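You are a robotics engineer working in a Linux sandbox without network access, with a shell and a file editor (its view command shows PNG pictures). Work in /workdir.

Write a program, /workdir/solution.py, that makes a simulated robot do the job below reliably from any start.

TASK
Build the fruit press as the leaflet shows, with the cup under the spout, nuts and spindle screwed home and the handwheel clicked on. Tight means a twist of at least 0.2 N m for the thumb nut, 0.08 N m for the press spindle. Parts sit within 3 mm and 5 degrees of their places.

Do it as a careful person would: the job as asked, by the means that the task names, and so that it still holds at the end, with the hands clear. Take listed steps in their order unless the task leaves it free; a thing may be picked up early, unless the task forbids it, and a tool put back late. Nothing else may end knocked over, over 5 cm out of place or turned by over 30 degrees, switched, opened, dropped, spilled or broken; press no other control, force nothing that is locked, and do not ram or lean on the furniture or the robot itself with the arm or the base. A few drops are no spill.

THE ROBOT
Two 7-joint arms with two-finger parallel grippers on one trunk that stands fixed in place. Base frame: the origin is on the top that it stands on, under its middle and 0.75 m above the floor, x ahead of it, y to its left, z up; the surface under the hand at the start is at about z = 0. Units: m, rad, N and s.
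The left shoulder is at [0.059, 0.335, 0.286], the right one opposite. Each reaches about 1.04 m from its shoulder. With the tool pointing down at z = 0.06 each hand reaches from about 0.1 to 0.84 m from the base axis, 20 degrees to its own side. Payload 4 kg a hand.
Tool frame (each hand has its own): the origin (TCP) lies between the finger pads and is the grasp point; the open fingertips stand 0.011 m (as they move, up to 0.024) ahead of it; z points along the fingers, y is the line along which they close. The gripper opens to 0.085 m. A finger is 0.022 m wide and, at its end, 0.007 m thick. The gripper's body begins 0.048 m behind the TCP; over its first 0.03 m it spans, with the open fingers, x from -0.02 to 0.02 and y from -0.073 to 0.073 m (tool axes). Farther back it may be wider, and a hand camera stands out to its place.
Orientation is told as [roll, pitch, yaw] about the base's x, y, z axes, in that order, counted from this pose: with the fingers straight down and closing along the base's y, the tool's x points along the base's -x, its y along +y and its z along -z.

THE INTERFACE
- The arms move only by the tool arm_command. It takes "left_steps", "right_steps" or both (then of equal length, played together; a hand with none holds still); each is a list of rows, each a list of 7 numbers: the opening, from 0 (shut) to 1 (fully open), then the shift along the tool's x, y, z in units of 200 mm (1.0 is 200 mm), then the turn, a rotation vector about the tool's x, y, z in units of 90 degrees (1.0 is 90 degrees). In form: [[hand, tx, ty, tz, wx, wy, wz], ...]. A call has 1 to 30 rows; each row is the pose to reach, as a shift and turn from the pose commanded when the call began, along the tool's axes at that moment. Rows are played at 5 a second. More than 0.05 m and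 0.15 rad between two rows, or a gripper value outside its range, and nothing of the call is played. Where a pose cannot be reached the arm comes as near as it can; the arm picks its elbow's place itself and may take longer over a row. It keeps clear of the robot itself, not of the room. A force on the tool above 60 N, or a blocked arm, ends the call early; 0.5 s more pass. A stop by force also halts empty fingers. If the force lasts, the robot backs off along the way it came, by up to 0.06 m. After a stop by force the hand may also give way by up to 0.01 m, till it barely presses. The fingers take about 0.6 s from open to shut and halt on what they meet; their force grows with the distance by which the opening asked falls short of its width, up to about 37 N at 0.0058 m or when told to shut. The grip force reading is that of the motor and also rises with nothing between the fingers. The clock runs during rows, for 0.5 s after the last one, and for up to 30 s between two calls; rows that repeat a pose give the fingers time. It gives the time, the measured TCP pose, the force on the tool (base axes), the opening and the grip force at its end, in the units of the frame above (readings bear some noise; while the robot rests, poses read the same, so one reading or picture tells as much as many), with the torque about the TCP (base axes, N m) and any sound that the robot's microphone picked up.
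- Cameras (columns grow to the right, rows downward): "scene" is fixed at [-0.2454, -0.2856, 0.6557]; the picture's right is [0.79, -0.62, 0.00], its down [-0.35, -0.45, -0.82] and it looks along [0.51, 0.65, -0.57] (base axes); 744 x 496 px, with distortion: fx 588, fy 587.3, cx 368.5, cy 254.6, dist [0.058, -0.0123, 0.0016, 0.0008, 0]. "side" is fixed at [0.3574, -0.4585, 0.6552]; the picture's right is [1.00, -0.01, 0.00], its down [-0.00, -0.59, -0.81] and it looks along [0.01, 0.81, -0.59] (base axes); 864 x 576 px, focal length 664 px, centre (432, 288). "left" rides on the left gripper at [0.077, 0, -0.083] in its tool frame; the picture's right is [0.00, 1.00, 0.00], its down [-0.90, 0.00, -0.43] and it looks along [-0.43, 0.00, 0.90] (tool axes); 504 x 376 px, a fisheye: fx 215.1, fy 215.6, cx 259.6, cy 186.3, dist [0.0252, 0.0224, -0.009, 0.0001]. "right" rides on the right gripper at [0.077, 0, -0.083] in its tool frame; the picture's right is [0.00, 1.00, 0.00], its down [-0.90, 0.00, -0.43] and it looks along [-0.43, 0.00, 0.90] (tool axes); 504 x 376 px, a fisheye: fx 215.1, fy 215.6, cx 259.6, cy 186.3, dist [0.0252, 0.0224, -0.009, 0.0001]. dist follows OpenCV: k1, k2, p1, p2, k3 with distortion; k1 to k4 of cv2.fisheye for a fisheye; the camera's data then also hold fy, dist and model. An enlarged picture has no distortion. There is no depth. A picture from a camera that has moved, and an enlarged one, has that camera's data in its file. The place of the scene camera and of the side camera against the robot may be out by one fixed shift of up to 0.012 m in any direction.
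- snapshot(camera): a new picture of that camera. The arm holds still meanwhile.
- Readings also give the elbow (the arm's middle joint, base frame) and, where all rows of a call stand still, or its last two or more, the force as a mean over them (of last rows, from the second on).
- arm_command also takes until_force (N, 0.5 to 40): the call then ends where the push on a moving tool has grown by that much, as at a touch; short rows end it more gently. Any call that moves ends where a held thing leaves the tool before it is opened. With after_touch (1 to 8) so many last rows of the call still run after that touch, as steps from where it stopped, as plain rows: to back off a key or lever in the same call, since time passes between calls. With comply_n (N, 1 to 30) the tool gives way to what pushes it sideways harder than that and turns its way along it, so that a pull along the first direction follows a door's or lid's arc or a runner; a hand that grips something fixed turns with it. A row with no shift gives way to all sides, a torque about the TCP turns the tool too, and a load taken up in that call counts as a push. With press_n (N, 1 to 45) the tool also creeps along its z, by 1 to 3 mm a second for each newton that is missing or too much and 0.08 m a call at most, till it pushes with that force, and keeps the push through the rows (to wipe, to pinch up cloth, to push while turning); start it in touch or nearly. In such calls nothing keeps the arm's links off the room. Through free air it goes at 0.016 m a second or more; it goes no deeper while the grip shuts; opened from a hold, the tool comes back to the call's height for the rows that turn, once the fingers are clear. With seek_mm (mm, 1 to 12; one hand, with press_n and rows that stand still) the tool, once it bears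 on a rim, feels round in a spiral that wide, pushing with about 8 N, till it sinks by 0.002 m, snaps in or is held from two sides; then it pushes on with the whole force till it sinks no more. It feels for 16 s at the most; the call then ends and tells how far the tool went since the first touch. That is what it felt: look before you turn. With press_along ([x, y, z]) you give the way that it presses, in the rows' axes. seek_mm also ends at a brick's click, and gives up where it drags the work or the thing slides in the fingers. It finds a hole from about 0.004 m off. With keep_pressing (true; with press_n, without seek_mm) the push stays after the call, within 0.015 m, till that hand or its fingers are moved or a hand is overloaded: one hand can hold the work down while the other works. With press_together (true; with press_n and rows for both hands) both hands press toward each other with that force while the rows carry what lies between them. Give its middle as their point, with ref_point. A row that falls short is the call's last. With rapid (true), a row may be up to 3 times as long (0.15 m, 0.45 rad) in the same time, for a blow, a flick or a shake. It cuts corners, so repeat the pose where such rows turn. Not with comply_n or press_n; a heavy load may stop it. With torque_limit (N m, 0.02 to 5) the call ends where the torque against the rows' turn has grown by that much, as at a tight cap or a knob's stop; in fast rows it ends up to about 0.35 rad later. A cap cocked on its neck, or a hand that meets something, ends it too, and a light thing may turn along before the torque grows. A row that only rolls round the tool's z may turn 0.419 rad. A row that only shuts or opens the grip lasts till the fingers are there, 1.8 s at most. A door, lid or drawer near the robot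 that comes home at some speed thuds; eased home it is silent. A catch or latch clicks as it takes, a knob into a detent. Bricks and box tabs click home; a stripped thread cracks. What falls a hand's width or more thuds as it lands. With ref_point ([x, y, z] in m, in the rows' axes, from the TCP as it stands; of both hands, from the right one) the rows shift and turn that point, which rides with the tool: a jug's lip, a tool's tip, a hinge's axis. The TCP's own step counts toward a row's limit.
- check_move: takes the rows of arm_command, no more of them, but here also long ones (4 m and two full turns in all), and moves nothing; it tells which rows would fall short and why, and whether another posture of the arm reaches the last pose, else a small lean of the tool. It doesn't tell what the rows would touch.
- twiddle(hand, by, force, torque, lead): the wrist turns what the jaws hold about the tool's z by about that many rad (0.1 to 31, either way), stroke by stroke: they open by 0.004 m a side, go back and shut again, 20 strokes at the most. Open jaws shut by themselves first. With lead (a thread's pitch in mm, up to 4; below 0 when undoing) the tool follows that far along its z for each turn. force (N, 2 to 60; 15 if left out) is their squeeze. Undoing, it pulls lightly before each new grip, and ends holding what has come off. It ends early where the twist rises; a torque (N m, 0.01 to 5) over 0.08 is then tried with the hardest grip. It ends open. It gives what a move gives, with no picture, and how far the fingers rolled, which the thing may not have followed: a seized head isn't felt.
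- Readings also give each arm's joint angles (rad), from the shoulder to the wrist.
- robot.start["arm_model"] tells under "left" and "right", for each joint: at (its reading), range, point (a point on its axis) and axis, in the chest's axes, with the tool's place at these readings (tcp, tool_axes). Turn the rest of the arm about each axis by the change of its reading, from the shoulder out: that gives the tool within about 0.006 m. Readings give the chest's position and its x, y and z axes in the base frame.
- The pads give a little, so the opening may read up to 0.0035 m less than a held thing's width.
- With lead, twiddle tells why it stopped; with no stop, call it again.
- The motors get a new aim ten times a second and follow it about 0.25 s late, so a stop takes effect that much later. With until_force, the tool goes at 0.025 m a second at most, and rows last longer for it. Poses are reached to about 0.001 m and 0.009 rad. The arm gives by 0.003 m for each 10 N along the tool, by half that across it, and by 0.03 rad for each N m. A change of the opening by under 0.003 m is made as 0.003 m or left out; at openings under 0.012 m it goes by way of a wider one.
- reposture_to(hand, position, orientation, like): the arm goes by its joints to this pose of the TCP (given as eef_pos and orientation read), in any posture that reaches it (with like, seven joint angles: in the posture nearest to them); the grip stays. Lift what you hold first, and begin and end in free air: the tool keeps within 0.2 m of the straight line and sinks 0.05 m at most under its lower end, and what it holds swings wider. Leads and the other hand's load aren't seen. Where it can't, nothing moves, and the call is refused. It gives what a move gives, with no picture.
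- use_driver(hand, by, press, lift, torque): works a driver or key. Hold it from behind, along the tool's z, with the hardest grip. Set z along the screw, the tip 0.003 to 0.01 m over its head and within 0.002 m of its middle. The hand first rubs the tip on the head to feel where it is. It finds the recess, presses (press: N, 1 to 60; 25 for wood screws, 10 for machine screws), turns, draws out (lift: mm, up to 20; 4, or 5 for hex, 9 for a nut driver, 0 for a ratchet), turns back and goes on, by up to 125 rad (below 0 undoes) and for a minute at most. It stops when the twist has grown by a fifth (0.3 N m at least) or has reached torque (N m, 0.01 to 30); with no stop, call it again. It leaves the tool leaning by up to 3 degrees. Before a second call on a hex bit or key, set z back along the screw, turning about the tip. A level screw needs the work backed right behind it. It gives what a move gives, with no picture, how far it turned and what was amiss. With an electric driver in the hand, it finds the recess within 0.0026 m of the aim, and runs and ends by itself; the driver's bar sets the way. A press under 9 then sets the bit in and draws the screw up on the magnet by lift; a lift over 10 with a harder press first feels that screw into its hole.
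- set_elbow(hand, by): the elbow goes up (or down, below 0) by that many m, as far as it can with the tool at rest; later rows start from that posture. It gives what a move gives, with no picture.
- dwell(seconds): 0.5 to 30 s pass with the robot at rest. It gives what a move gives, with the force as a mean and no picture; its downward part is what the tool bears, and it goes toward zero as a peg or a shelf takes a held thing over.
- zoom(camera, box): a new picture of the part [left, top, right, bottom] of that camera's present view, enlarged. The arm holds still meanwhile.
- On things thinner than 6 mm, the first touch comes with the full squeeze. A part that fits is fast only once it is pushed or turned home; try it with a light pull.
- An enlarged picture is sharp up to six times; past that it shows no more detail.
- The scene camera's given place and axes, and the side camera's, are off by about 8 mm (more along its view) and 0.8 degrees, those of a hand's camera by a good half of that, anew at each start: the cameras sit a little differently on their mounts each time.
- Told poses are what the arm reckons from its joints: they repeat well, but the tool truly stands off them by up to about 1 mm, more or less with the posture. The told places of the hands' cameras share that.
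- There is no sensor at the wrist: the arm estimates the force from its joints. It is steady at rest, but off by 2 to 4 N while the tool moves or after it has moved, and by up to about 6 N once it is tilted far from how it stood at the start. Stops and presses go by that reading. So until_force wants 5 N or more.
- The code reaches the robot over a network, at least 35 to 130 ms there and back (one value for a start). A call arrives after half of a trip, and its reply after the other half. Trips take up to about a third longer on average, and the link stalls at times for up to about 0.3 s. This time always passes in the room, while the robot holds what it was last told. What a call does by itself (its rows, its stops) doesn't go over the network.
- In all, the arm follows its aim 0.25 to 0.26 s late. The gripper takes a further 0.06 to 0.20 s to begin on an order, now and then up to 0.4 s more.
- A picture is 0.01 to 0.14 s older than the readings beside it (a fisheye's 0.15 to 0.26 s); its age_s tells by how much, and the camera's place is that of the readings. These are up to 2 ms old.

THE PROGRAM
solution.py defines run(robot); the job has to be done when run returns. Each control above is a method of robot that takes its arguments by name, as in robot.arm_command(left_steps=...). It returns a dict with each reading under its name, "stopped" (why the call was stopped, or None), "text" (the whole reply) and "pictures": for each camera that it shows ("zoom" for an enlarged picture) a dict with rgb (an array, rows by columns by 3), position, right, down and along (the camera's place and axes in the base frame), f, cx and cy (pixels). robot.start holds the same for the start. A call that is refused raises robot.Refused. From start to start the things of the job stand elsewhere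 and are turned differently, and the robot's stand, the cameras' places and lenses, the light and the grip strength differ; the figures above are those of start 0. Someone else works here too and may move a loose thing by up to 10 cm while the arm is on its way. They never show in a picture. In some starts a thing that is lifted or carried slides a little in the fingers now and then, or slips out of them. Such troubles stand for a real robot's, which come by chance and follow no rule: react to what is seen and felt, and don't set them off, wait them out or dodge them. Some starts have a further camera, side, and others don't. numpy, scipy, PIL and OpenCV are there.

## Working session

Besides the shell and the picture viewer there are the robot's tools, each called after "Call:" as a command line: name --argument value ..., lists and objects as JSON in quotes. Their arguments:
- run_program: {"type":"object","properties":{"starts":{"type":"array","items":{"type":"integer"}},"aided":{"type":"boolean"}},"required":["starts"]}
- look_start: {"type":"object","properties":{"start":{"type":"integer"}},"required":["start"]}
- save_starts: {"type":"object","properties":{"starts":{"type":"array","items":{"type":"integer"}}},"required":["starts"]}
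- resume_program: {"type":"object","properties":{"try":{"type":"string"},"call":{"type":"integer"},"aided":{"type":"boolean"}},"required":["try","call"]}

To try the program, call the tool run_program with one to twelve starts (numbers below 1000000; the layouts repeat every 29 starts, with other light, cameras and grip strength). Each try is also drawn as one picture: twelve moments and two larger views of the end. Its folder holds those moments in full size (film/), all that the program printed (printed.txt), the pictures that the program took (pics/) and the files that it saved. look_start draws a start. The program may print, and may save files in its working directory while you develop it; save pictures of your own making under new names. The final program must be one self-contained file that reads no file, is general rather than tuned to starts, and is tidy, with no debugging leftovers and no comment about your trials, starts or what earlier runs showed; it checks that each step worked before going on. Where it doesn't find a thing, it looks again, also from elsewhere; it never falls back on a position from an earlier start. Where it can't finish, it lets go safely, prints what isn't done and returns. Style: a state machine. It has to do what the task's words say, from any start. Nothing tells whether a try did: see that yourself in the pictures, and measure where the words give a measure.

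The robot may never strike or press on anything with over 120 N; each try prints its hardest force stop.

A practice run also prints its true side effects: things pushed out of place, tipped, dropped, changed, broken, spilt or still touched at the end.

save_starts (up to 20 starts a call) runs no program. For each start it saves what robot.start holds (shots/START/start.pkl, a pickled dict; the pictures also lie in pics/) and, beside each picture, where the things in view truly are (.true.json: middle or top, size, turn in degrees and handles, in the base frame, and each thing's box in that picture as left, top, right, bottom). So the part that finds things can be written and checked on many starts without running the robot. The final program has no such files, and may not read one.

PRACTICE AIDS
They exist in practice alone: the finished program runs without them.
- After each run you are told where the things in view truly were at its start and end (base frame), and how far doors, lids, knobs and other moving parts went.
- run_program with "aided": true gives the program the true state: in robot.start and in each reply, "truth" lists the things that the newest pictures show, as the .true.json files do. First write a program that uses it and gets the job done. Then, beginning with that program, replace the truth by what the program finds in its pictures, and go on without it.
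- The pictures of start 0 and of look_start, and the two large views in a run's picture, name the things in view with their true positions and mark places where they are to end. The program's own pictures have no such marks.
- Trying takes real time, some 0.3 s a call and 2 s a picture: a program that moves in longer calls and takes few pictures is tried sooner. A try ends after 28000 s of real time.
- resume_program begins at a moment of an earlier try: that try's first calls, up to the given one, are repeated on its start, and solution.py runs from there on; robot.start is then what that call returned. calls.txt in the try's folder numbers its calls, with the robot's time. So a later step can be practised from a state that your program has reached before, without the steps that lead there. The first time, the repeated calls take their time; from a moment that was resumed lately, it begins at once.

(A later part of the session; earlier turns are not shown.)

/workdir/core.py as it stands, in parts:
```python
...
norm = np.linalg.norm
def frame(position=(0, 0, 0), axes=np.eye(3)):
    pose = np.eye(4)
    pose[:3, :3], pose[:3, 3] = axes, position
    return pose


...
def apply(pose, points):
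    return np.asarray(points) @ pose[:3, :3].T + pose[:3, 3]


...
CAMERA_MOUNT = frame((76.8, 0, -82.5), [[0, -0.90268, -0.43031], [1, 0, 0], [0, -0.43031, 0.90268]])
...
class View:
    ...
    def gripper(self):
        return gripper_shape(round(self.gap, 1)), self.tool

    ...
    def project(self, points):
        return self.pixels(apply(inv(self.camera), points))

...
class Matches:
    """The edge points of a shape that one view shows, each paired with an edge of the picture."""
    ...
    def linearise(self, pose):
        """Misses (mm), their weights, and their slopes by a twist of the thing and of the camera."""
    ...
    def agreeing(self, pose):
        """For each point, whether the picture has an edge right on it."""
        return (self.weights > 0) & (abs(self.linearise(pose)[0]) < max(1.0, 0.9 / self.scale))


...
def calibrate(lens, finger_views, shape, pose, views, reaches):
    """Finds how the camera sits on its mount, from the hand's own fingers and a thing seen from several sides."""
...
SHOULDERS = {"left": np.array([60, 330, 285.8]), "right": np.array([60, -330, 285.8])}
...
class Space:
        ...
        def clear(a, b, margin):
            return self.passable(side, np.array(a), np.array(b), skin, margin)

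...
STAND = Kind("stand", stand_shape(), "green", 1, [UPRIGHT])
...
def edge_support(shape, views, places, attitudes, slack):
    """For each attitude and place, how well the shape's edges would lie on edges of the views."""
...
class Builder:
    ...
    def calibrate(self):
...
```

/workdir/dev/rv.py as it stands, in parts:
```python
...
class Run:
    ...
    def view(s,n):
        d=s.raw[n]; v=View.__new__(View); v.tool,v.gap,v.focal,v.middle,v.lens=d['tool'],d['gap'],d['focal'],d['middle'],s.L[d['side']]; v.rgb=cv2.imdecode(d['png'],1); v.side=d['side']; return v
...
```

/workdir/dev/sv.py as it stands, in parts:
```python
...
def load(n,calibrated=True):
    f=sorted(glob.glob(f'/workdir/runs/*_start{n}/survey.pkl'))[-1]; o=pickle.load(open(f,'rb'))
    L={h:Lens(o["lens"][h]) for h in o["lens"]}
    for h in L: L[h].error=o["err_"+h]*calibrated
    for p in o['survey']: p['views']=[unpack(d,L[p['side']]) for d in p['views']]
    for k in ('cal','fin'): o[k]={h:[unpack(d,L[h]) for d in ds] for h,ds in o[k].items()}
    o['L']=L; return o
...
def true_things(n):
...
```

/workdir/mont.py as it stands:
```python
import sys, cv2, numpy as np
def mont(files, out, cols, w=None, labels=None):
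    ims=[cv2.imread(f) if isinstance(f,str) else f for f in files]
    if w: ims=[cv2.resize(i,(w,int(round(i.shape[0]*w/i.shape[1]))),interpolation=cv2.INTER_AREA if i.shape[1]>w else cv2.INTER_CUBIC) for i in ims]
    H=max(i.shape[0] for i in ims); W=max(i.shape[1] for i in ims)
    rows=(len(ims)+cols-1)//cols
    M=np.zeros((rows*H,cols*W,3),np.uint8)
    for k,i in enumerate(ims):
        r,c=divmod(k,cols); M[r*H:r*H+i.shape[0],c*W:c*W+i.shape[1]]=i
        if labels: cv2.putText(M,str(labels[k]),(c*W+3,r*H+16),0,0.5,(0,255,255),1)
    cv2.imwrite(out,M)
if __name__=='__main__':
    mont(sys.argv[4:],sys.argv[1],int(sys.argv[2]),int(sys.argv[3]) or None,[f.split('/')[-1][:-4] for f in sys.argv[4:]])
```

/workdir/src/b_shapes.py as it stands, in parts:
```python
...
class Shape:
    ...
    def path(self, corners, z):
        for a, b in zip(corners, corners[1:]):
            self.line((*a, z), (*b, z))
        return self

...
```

View /workdir/tmp/m.png

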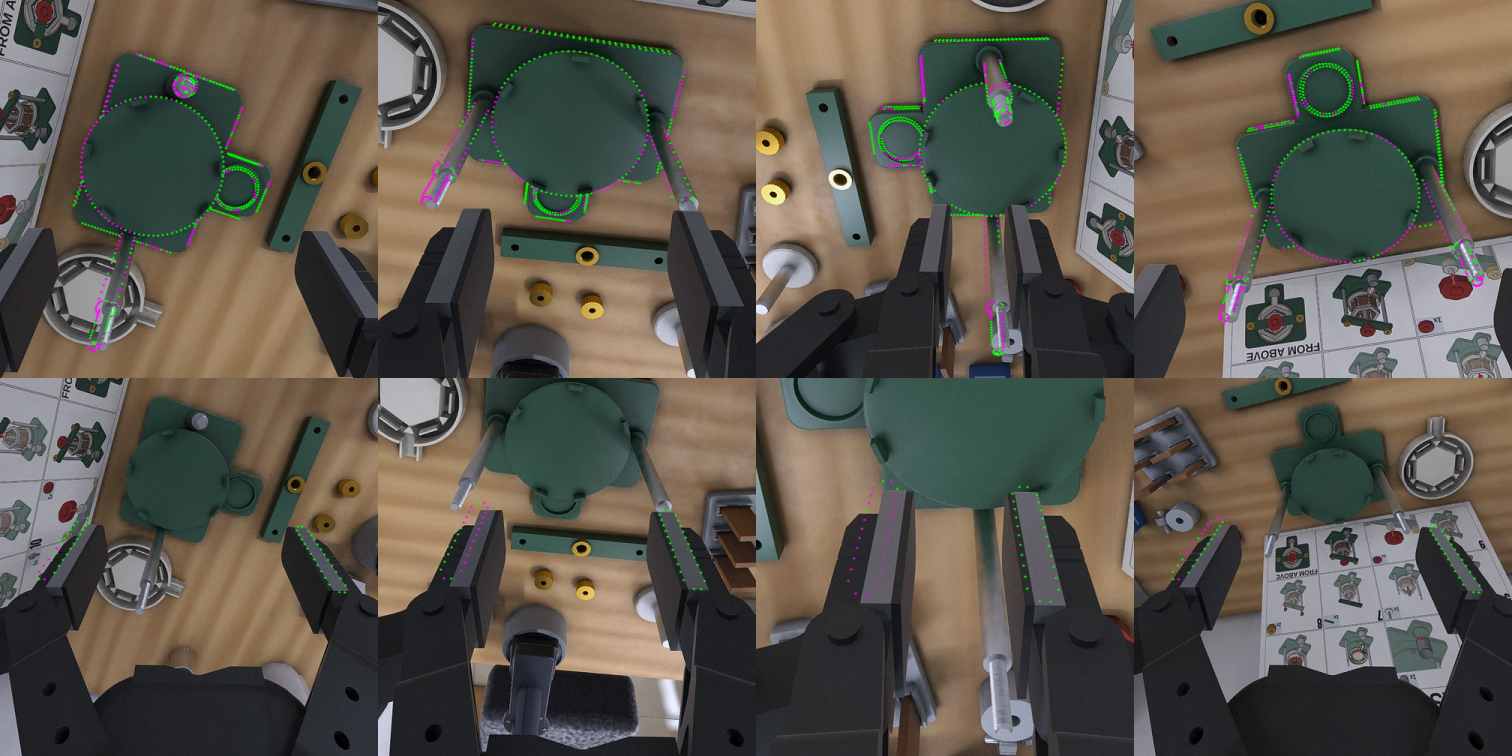

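```bash
cd /workdir && export OMP_NUM_THREADS=1 OPENCV_FOR_THREADS_NUM=1; cat > dev/cal0.py <<'EOF'
from rv import *
import sv,re
sets=[]
for n in range(20):
    o=sv.load(n,False); tb=pickle.load(open(f'/workdir/tmp/table{n}.pkl','rb')); P=[p for k,p in tb[0] if k=='stand'][0]; T=[t for t in sv.true_things(n) if t.kind is STAND][0].pose
    for h in o['cal']:
        if len(o['cal'][h])>=3: sets.append((f's{n}{h[0]}',o['L'][h],o['cal'][h],o['fin'][h],P,T))
for r in sorted(glob.glob('/workdir/runs/02[67]*')):
    R=Run(r); n=min(R.tables); st=int(r.split('start')[1]); T=[t for t in sv.true_things(st%29) if t.kind is STAND][0].pose
    ks=[k for k in range(n-15,n+1) if any(a=='stand' for a,_ in R.raw[k]['state']['things'])]; P=[p for a,p in R.raw[ks[0]]['state']['things'] if a=='stand'][0]
    for h in SHOULDERS:
        vs=[R.view(k) for k in ks if R.raw[k]['side']==h]; isfin=lambda v: abs(v.project(apply(v.tool,(11,0,0)))-252).max()<45 and abs(v.focal*np.tan((np.arctan2(v.gap/2+22,105)))-252)<60
        R.L[h].error=np.zeros(6); cal=[v for v in vs if not isfin(v)]; fin=[v for v in vs if isfin(v)]
        if len(cal)>=3: sets.append((f'r{os.path.basename(r)[1:3]}_{st}{h[0]}',R.L[h],cal,fin,P,T))
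for s in sets: s[1].data=None
for s in sets:
    for v in s[2]+s[3]: v.rgb=cv2.imencode('.png',v.rgb)[1]
pickle.dump(sets,open('/workdir/tmp/calsets.pkl','wb')); print(len(sets),[(len(s[2]),len(s[3])) for s in sets if (len(s[2]),len(s[3]))!=(4,4)])
EOF
cat > dev/cal1.py <<'EOF'
from rv import *
import time
sets=pickle.load(open('/workdir/tmp/calsets.pkl','rb'))
def quality(cal,fin,P):
    return [np.concatenate([Matches(v,STAND.shape,P,1.6,[v.gripper]).agreeing(P) for v in cal]).mean(), np.concatenate([abs((m:=Matches(v,*v.gripper,1.6)).linearise(v.tool)[0])+9*(m.weights==0)<.4 for v in fin]).mean()]
def each(f,only=None):
    for name,L,cal,fin,P,T in sets:
        if only and name not in only: continue
        for v in cal+fin: v.rgb=cv2.imdecode(v.rgb,1)
        f(name,L,cal,fin,P,T)
        for v in cal+fin: v.__dict__.clear()
def test(name,L,cal,fin,P,T):
    L.error=np.zeros(6); p=calibrate(L,[],STAND.shape,P,cal,(10,8,6,4,3)); e1=L.error*[1,1,1,1e3,1e3,1e3]; q1=quality(cal,fin,p)
    p=calibrate(L,fin,STAND.shape,p,cal,(3,2,1.5,1,1,.7)); e2=L.error*[1,1,1,1e3,1e3,1e3]; q2=quality(cal,fin,p)
    print(name,e1.round().astype(int),np.round(q1,2),(e2-e1).round().astype(int),np.round(q2,2),(p[:3,3]-T[:3,3]).round(1))
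if __name__=='__main__': each(test)
EOF
python3 dev/cal0.py && python3 dev/cal1.py | sed 's/  */ /g'
```

```text
53 [(3, 3)]
s0r [ 0 2 4 -13 7 2] [0.83 0.45] [-1 1 1 3 1 -3] [0.86 0.98] [0.7 1.6 0.3]
s0l [-2 1 3 3 -1 -4] [0.89 0.82] [ 0 -2 3 -1 0 -1] [0.86 0.98] [0.6 0.7 0.7]
s1r [ 3 -1 -6 10 3 0] [0.87 0.23] [-1 -1 1 -2 3 -8] [0.87 0.97] [1.6 0.6 1. ]
s1l [ 1 -1 0 2 -1 -5] [0.92 0.62] [ 1 -1 2 -1 -1 3] [0.92 0.95] [1.4 0.7 0.3]
s2r [2 0 5 2 0 2] [0.88 0.68] [ 0 -1 1 -2 -1 1] [0.88 0.97] [-1.2 -0.9 0. ]
s2l [-3 1 1 3 -1 -2] [0.87 0.55] [ 1 -1 1 -1 -2 4] [0.88 0.99] [ 0.2 0.4 -0.4]
s3r [-2 0 0 7 -9 -8] [0.87 0.57] [-1 0 -1 -1 1 -2] [0.87 0.99] [ 0.5 -0.1 -0.7]
s3l [-2 3 12 3 3 -2] [0.89 0.49] [ 1 0 -1 -1 -2 4] [0.9 0.98] [ 0. -0.5 -0.6]
s4r [ 3 0 -1 -2 -3 8] [0.9 0.76] [-1 0 -2 0 2 -5] [0.89 1. ] [ 0.4 0.7 -0.8]
s4l [ -4 -1 -2 2 0 -13] [0.89 0.11] [ 1 0 -1 0 -4 7] [0.9 0.99] [ 0.4 0.8 -1.1]
s5r [-2 0 -1 3 0 2] [0.83 0.18] [-1 -1 -1 -1 3 2] [0.89 0.82] [-1.1 -0.8 2.3]
s5l [ 3 2 6 -3 -2 5] [0.91 0.86] [ 0 -1 2 0 0 -4] [0.91 0.96] [1.8 0.6 0.8]
s6r [ 0 2 4 5 -6 2] [0.9 0.75] [ 0 -2 2 -3 1 -1] [0.9 0.98] [-1. 0.9 -0.3]
s6l [ 2 3 -5 2 11 -2] [0.87 0.5 ] [ 1 -1 2 -1 -2 3] [0.88 0.99] [-0.6 0.6 -0.5]
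s7r [ 1 3 1 12 -1 6] [0.8 0.39] [ 0 -2 0 -5 2 -13] [0.89 0.98] [-1.1 -0.3 -0.6]
s7l [ 3 3 0 10 10 3] [0.76 0.17] [ 0 1 3 3 1 -5] [0.79 0.44] [-0.8 0.4 -2.4]
s8r [ 2 2 -3 -5 2 -6] [0.9 0.88] [ 0 -1 0 -2 -1 3] [0.92 0.99] [ 0. 1. -0.7]
s8l [ 0 1 -3 2 15 -12] [0.78 0.14] [ 1 3 3 9 -2 8] [0.75 0.46] [ 0.2 1.8 -3.7]
s9r [ 2 -2 -7 -17 3 10] [0.53 0.25] [ 1 3 -1 4 -1 31] [0.67 0.59] [0.3 0.4 1.8]
s9l [-2 -2 8 6 2 -7] [0.89 0.38] [ 1 -1 1 -1 -2 3] [0.89 0.98] [0.2 0. 0.5]
s10r [ 4 -2 0 6 1 5] [0.9 0.31] [ -2 -1 -1 -2 5 -12] [0.88 0.98] [ 0.3 -0.1 -0.7]
s10l [ 2 3 4 4 1 -6] [0.85 0.43] [ 1 0 -1 -1 -4 6] [0.87 0.98] [ 0.8 0.2 -0.5]
s11l [ -1 5 1 14 3 -20] [0.89 0.1 ] [ 2 0 -1 0 -6 13] [0.88 0.97] [-0.6 -0. -0.9]
s12r [ 4 3 8 4 -3 1] [0.88 0.62] [ 0 0 -2 -1 0 -1] [0.9 0.98] [ 0.2 -0.6 -0.8]
s12l [-1 2 -2 4 4 -7] [0.85 0.48] [ 1 0 -2 -1 -2 3] [0.87 0.99] [ 0.9 -0.2 -1.2]
s13r [ 1 0 -5 -4 8 -6] [0.88 0.71] [ 0 -1 1 -2 -1 3] [0.88 0.99] [-0.4 0.3 0. ]
s13l [ -2 -1 1 5 11 -17] [0.85 0.17] [ 3 0 1 0 -8 16] [0.85 0.98] [ 0.1 0.7 -0.1]
s14r [ 0 1 5 1 -4 -2] [0.86 0.86] [ 0 -1 1 -1 0 -6] [0.86 0.99] [ 0.4 -0.2 0. ]
s14l [ -7 -2 0 9 8 -33] [0.79 0.16] [ 3 -2 -1 -3 -8 27] [0.9 1. ] [ 0.4 0.1 -0.3]
s15r [ 0 3 11 -4 -5 3] [0.91 0.31] [-1 0 0 -1 3 -5] [0.9 1. ] [ 1. 0.8 -0.2]
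s15l [-2 -2 -4 1 6 -4] [0.88 0.38] [ 1 0 -1 0 -3 6] [0.87 0.99] [ 0.7 0.7 -0.9]
s16r [ 0 0 -7 -5 -13 -10] [0.72 0.08] [-2 1 4 5 4 -4] [0.7 0.46] [ 0. -0.4 0.3]
s16l [ -2 4 4 0 -1 -19] [0.79 0.43] [ 2 -1 2 -1 -4 15] [0.85 0.99] [-0.2 0.4 1. ]
s17r [-4 -1 -5 -8 -5 1] [0.81 0.2 ] [-2 1 -2 2 5 4] [0.9 0.98] [-0.9 0.6 -0.8]
s17l [ -2 0 -4 7 -9 -16] [0.72 0.2 ] [-2 1 0 2 4 2] [0.78 0.54] [-1.1 0.4 -1.4]
s18l [-4 -2 1 -2 0 -9] [0.89 0.26] [ 2 -1 0 -1 -5 9] [0.88 0.98] [0.8 0.6 0. ]
s19r [ -2 0 -2 -6 -13 -16] [0.72 0.23] [ 2 1 0 4 -6 21] [0.74 0.55] [-0.7 -0. 0. ]
s19l [ 1 -1 1 -3 7 -12] [0.93 0.1 ] [ 2 0 0 -1 -6 11] [0.93 0.97] [-0.6 -0.1 0.2]
r26_0l [-2 2 4 5 -1 -3] [0.91 0.49] [ 0 -2 2 -5 0 -1] [0.87 0.99] [0.8 1. 1.1]
r26_34l [ 1 0 -3 4 6 -1] [0.88 0.17] [ 2 0 -1 0 -4 7] [0.9 0.98] [ 0.2 0.3 -1.1]
r26_34r [-3 2 -4 6 16 -8] [0.85 0.22] [ 2 0 -2 -1 -5 11] [0.85 0.98] [ 0.6 0.3 -0.2]
r26_9l [ 0 -2 7 6 -1 0] [0.91 0.59] [-1 -1 1 -1 1 -4] [0.91 0.99] [0.1 0.2 0.5]
r26_9r [ 3 5 -7 -5 3 2] [0.84 0.62] [-1 0 1 1 3 -4] [0.88 1. ] [0. 1.2 0.4]
r27_0l [-3 1 4 3 1 -6] [0.9 0.38] [ 1 -2 3 -2 -3 3] [0.91 0.96] [0.3 0.8 0.4]
r27_11l [ -1 6 0 14 1 -15] [0.89 0.28] [ 2 0 -1 -1 -5 9] [0.88 0.99] [-0.7 0.3 -1. ]
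r27_2l [-2 1 0 3 -4 4] [0.87 0.84] [ 0 -1 1 -1 0 -1] [0.87 0.99] [ 0.1 -0.1 -0.6]
r27_2r [ 4 0 5 3 -4 13] [0.84 0.24] [ -2 -1 1 -3 4 -10] [0.81 0.98] [-0.8 -0.9 0.3]
r27_3l [-3 3 12 4 4 -5] [0.88 0.53] [ 1 0 -1 -1 -2 5] [0.89 0.98] [ 0. -0.2 -0.7]
r27_3r [ -1 2 1 12 -8 -41] [0.71 0.31] [0 0 1 1 0 0] [0.73 0.51] [-0.1 -0.1 -2. ]
r27_34l [ 2 0 -2 4 4 4] [0.88 0.52] [ 1 0 -1 0 -2 2] [0.9 0.98] [ 0.3 0.3 -1.1]
r27_34r [-2 1 -4 5 12 2] [0.88 0.88] [ 0 0 -2 0 0 1] [0.87 0.98] [ 0.9 0.7 -0.3]
r27_9l [-2 -2 8 7 1 -6] [0.91 0.63] [ 0 -1 1 -1 -1 1] [0.9 0.99] [0.1 0.1 0.5]
r27_9r [ 4 5 -7 -3 2 5] [0.85 0.18] [-1 -1 1 -1 4 -7] [0.86 1. ] [0. 1.4 0.5]
```

```bash
cd /workdir && export OMP_NUM_THREADS=1 OPENCV_FOR_THREADS_NUM=1; cat > dev/cal2.py <<'EOF'
from cal1 import *
def test(name,L,cal,fin,P,T):
    L.error=np.zeros(6); t0=time.time()
    offsets=np.stack(np.meshgrid(*[np.arange(-8,8.1,.8)]*2,np.arange(-15,15.1,1.5)),-1).reshape(-1,3)
    sup=sum(edge_support(v.gripper[0],[v],apply(v.tool,offsets@CAMERA_MOUNT[:3,:3].T),[frame(axes=v.tool[:3,:3])],0.6)[0] for v in fin)/len(fin)
    L.error[:3]=-offsets[sup.argmax()]; e1=L.error*[1,1,1,1e3,1e3,1e3]
    far=norm((offsets-offsets[sup.argmax()])[:,:2],axis=1)>3
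    p=calibrate(L,fin,STAND.shape,P,cal,(12,10,8,6,4,3,2,1.5,1,1,.7)); e2=L.error*[1,1,1,1e3,1e3,1e3]; q2=quality(cal,fin,p)
    if min(q2[0]/.84,q2[1]/.94)<1 or norm(p[:3,3]-T[:3,3])>2: print(name,e1[:3].round().astype(int),'%.2f %.2f'%(sup.max(),sup[far].max()),e2.round().astype(int),np.round(q2,2),(p[:3,3]-T[:3,3]).round(1),'%.1fs'%(time.time()-t0))
    R.append([sup.max()-sup[far].max(),*q2,*(p[:3,3]-T[:3,3])])
R=[]; each(test); R=np.array(R); print(R.min(0),R.mean(0),R.std(0),R.max(0))
EOF
python3 dev/cal2.py | sed 's/  */ /g'
```

```text
s5l [3 1 8] 0.77 0.62 [ 3 1 7 -3 -2 1] [0.91 0.96] [1.8 0.7 0.7] 0.8s
s9r [ 3 5 -6] 0.77 0.62 [ 3 5 -6 -4 6 -2] [0.84 0.98] [-0.2 1. 0.5] 0.8s
s11l [1 4 0] 0.76 0.61 [ 1 5 -1 13 -3 -7] [0.84 0.97] [-0.9 -0.6 -0.8] 0.8s
s13l [ 1 -2 3] 0.76 0.60 [ 1 -1 2 5 4 -1] [0.83 0.97] [-0. 0.7 -0.3] 0.8s
s16r [-4 0 -6] 0.75 0.61 [ -4 0 -7 -6 -4 -11] [0.82 0.99] [-0.6 -0.6 1. ] 0.8s
r27_2r [ 2 -2 6] 0.74 0.59 [ 2 -1 6 0 0 3] [0.81 0.98] [-0.8 -0.9 0.2] 0.8s
[ 0.12 0.81 0.95 -1.18 -0.92 -1.17] [ 0.15 0.88 0.98 0.04 0.27 -0.21] [0.01 0.03 0.01 0.68 0.58 0.65] [0.2 0.93 1. 1.84 1.47 1.1 ]
```

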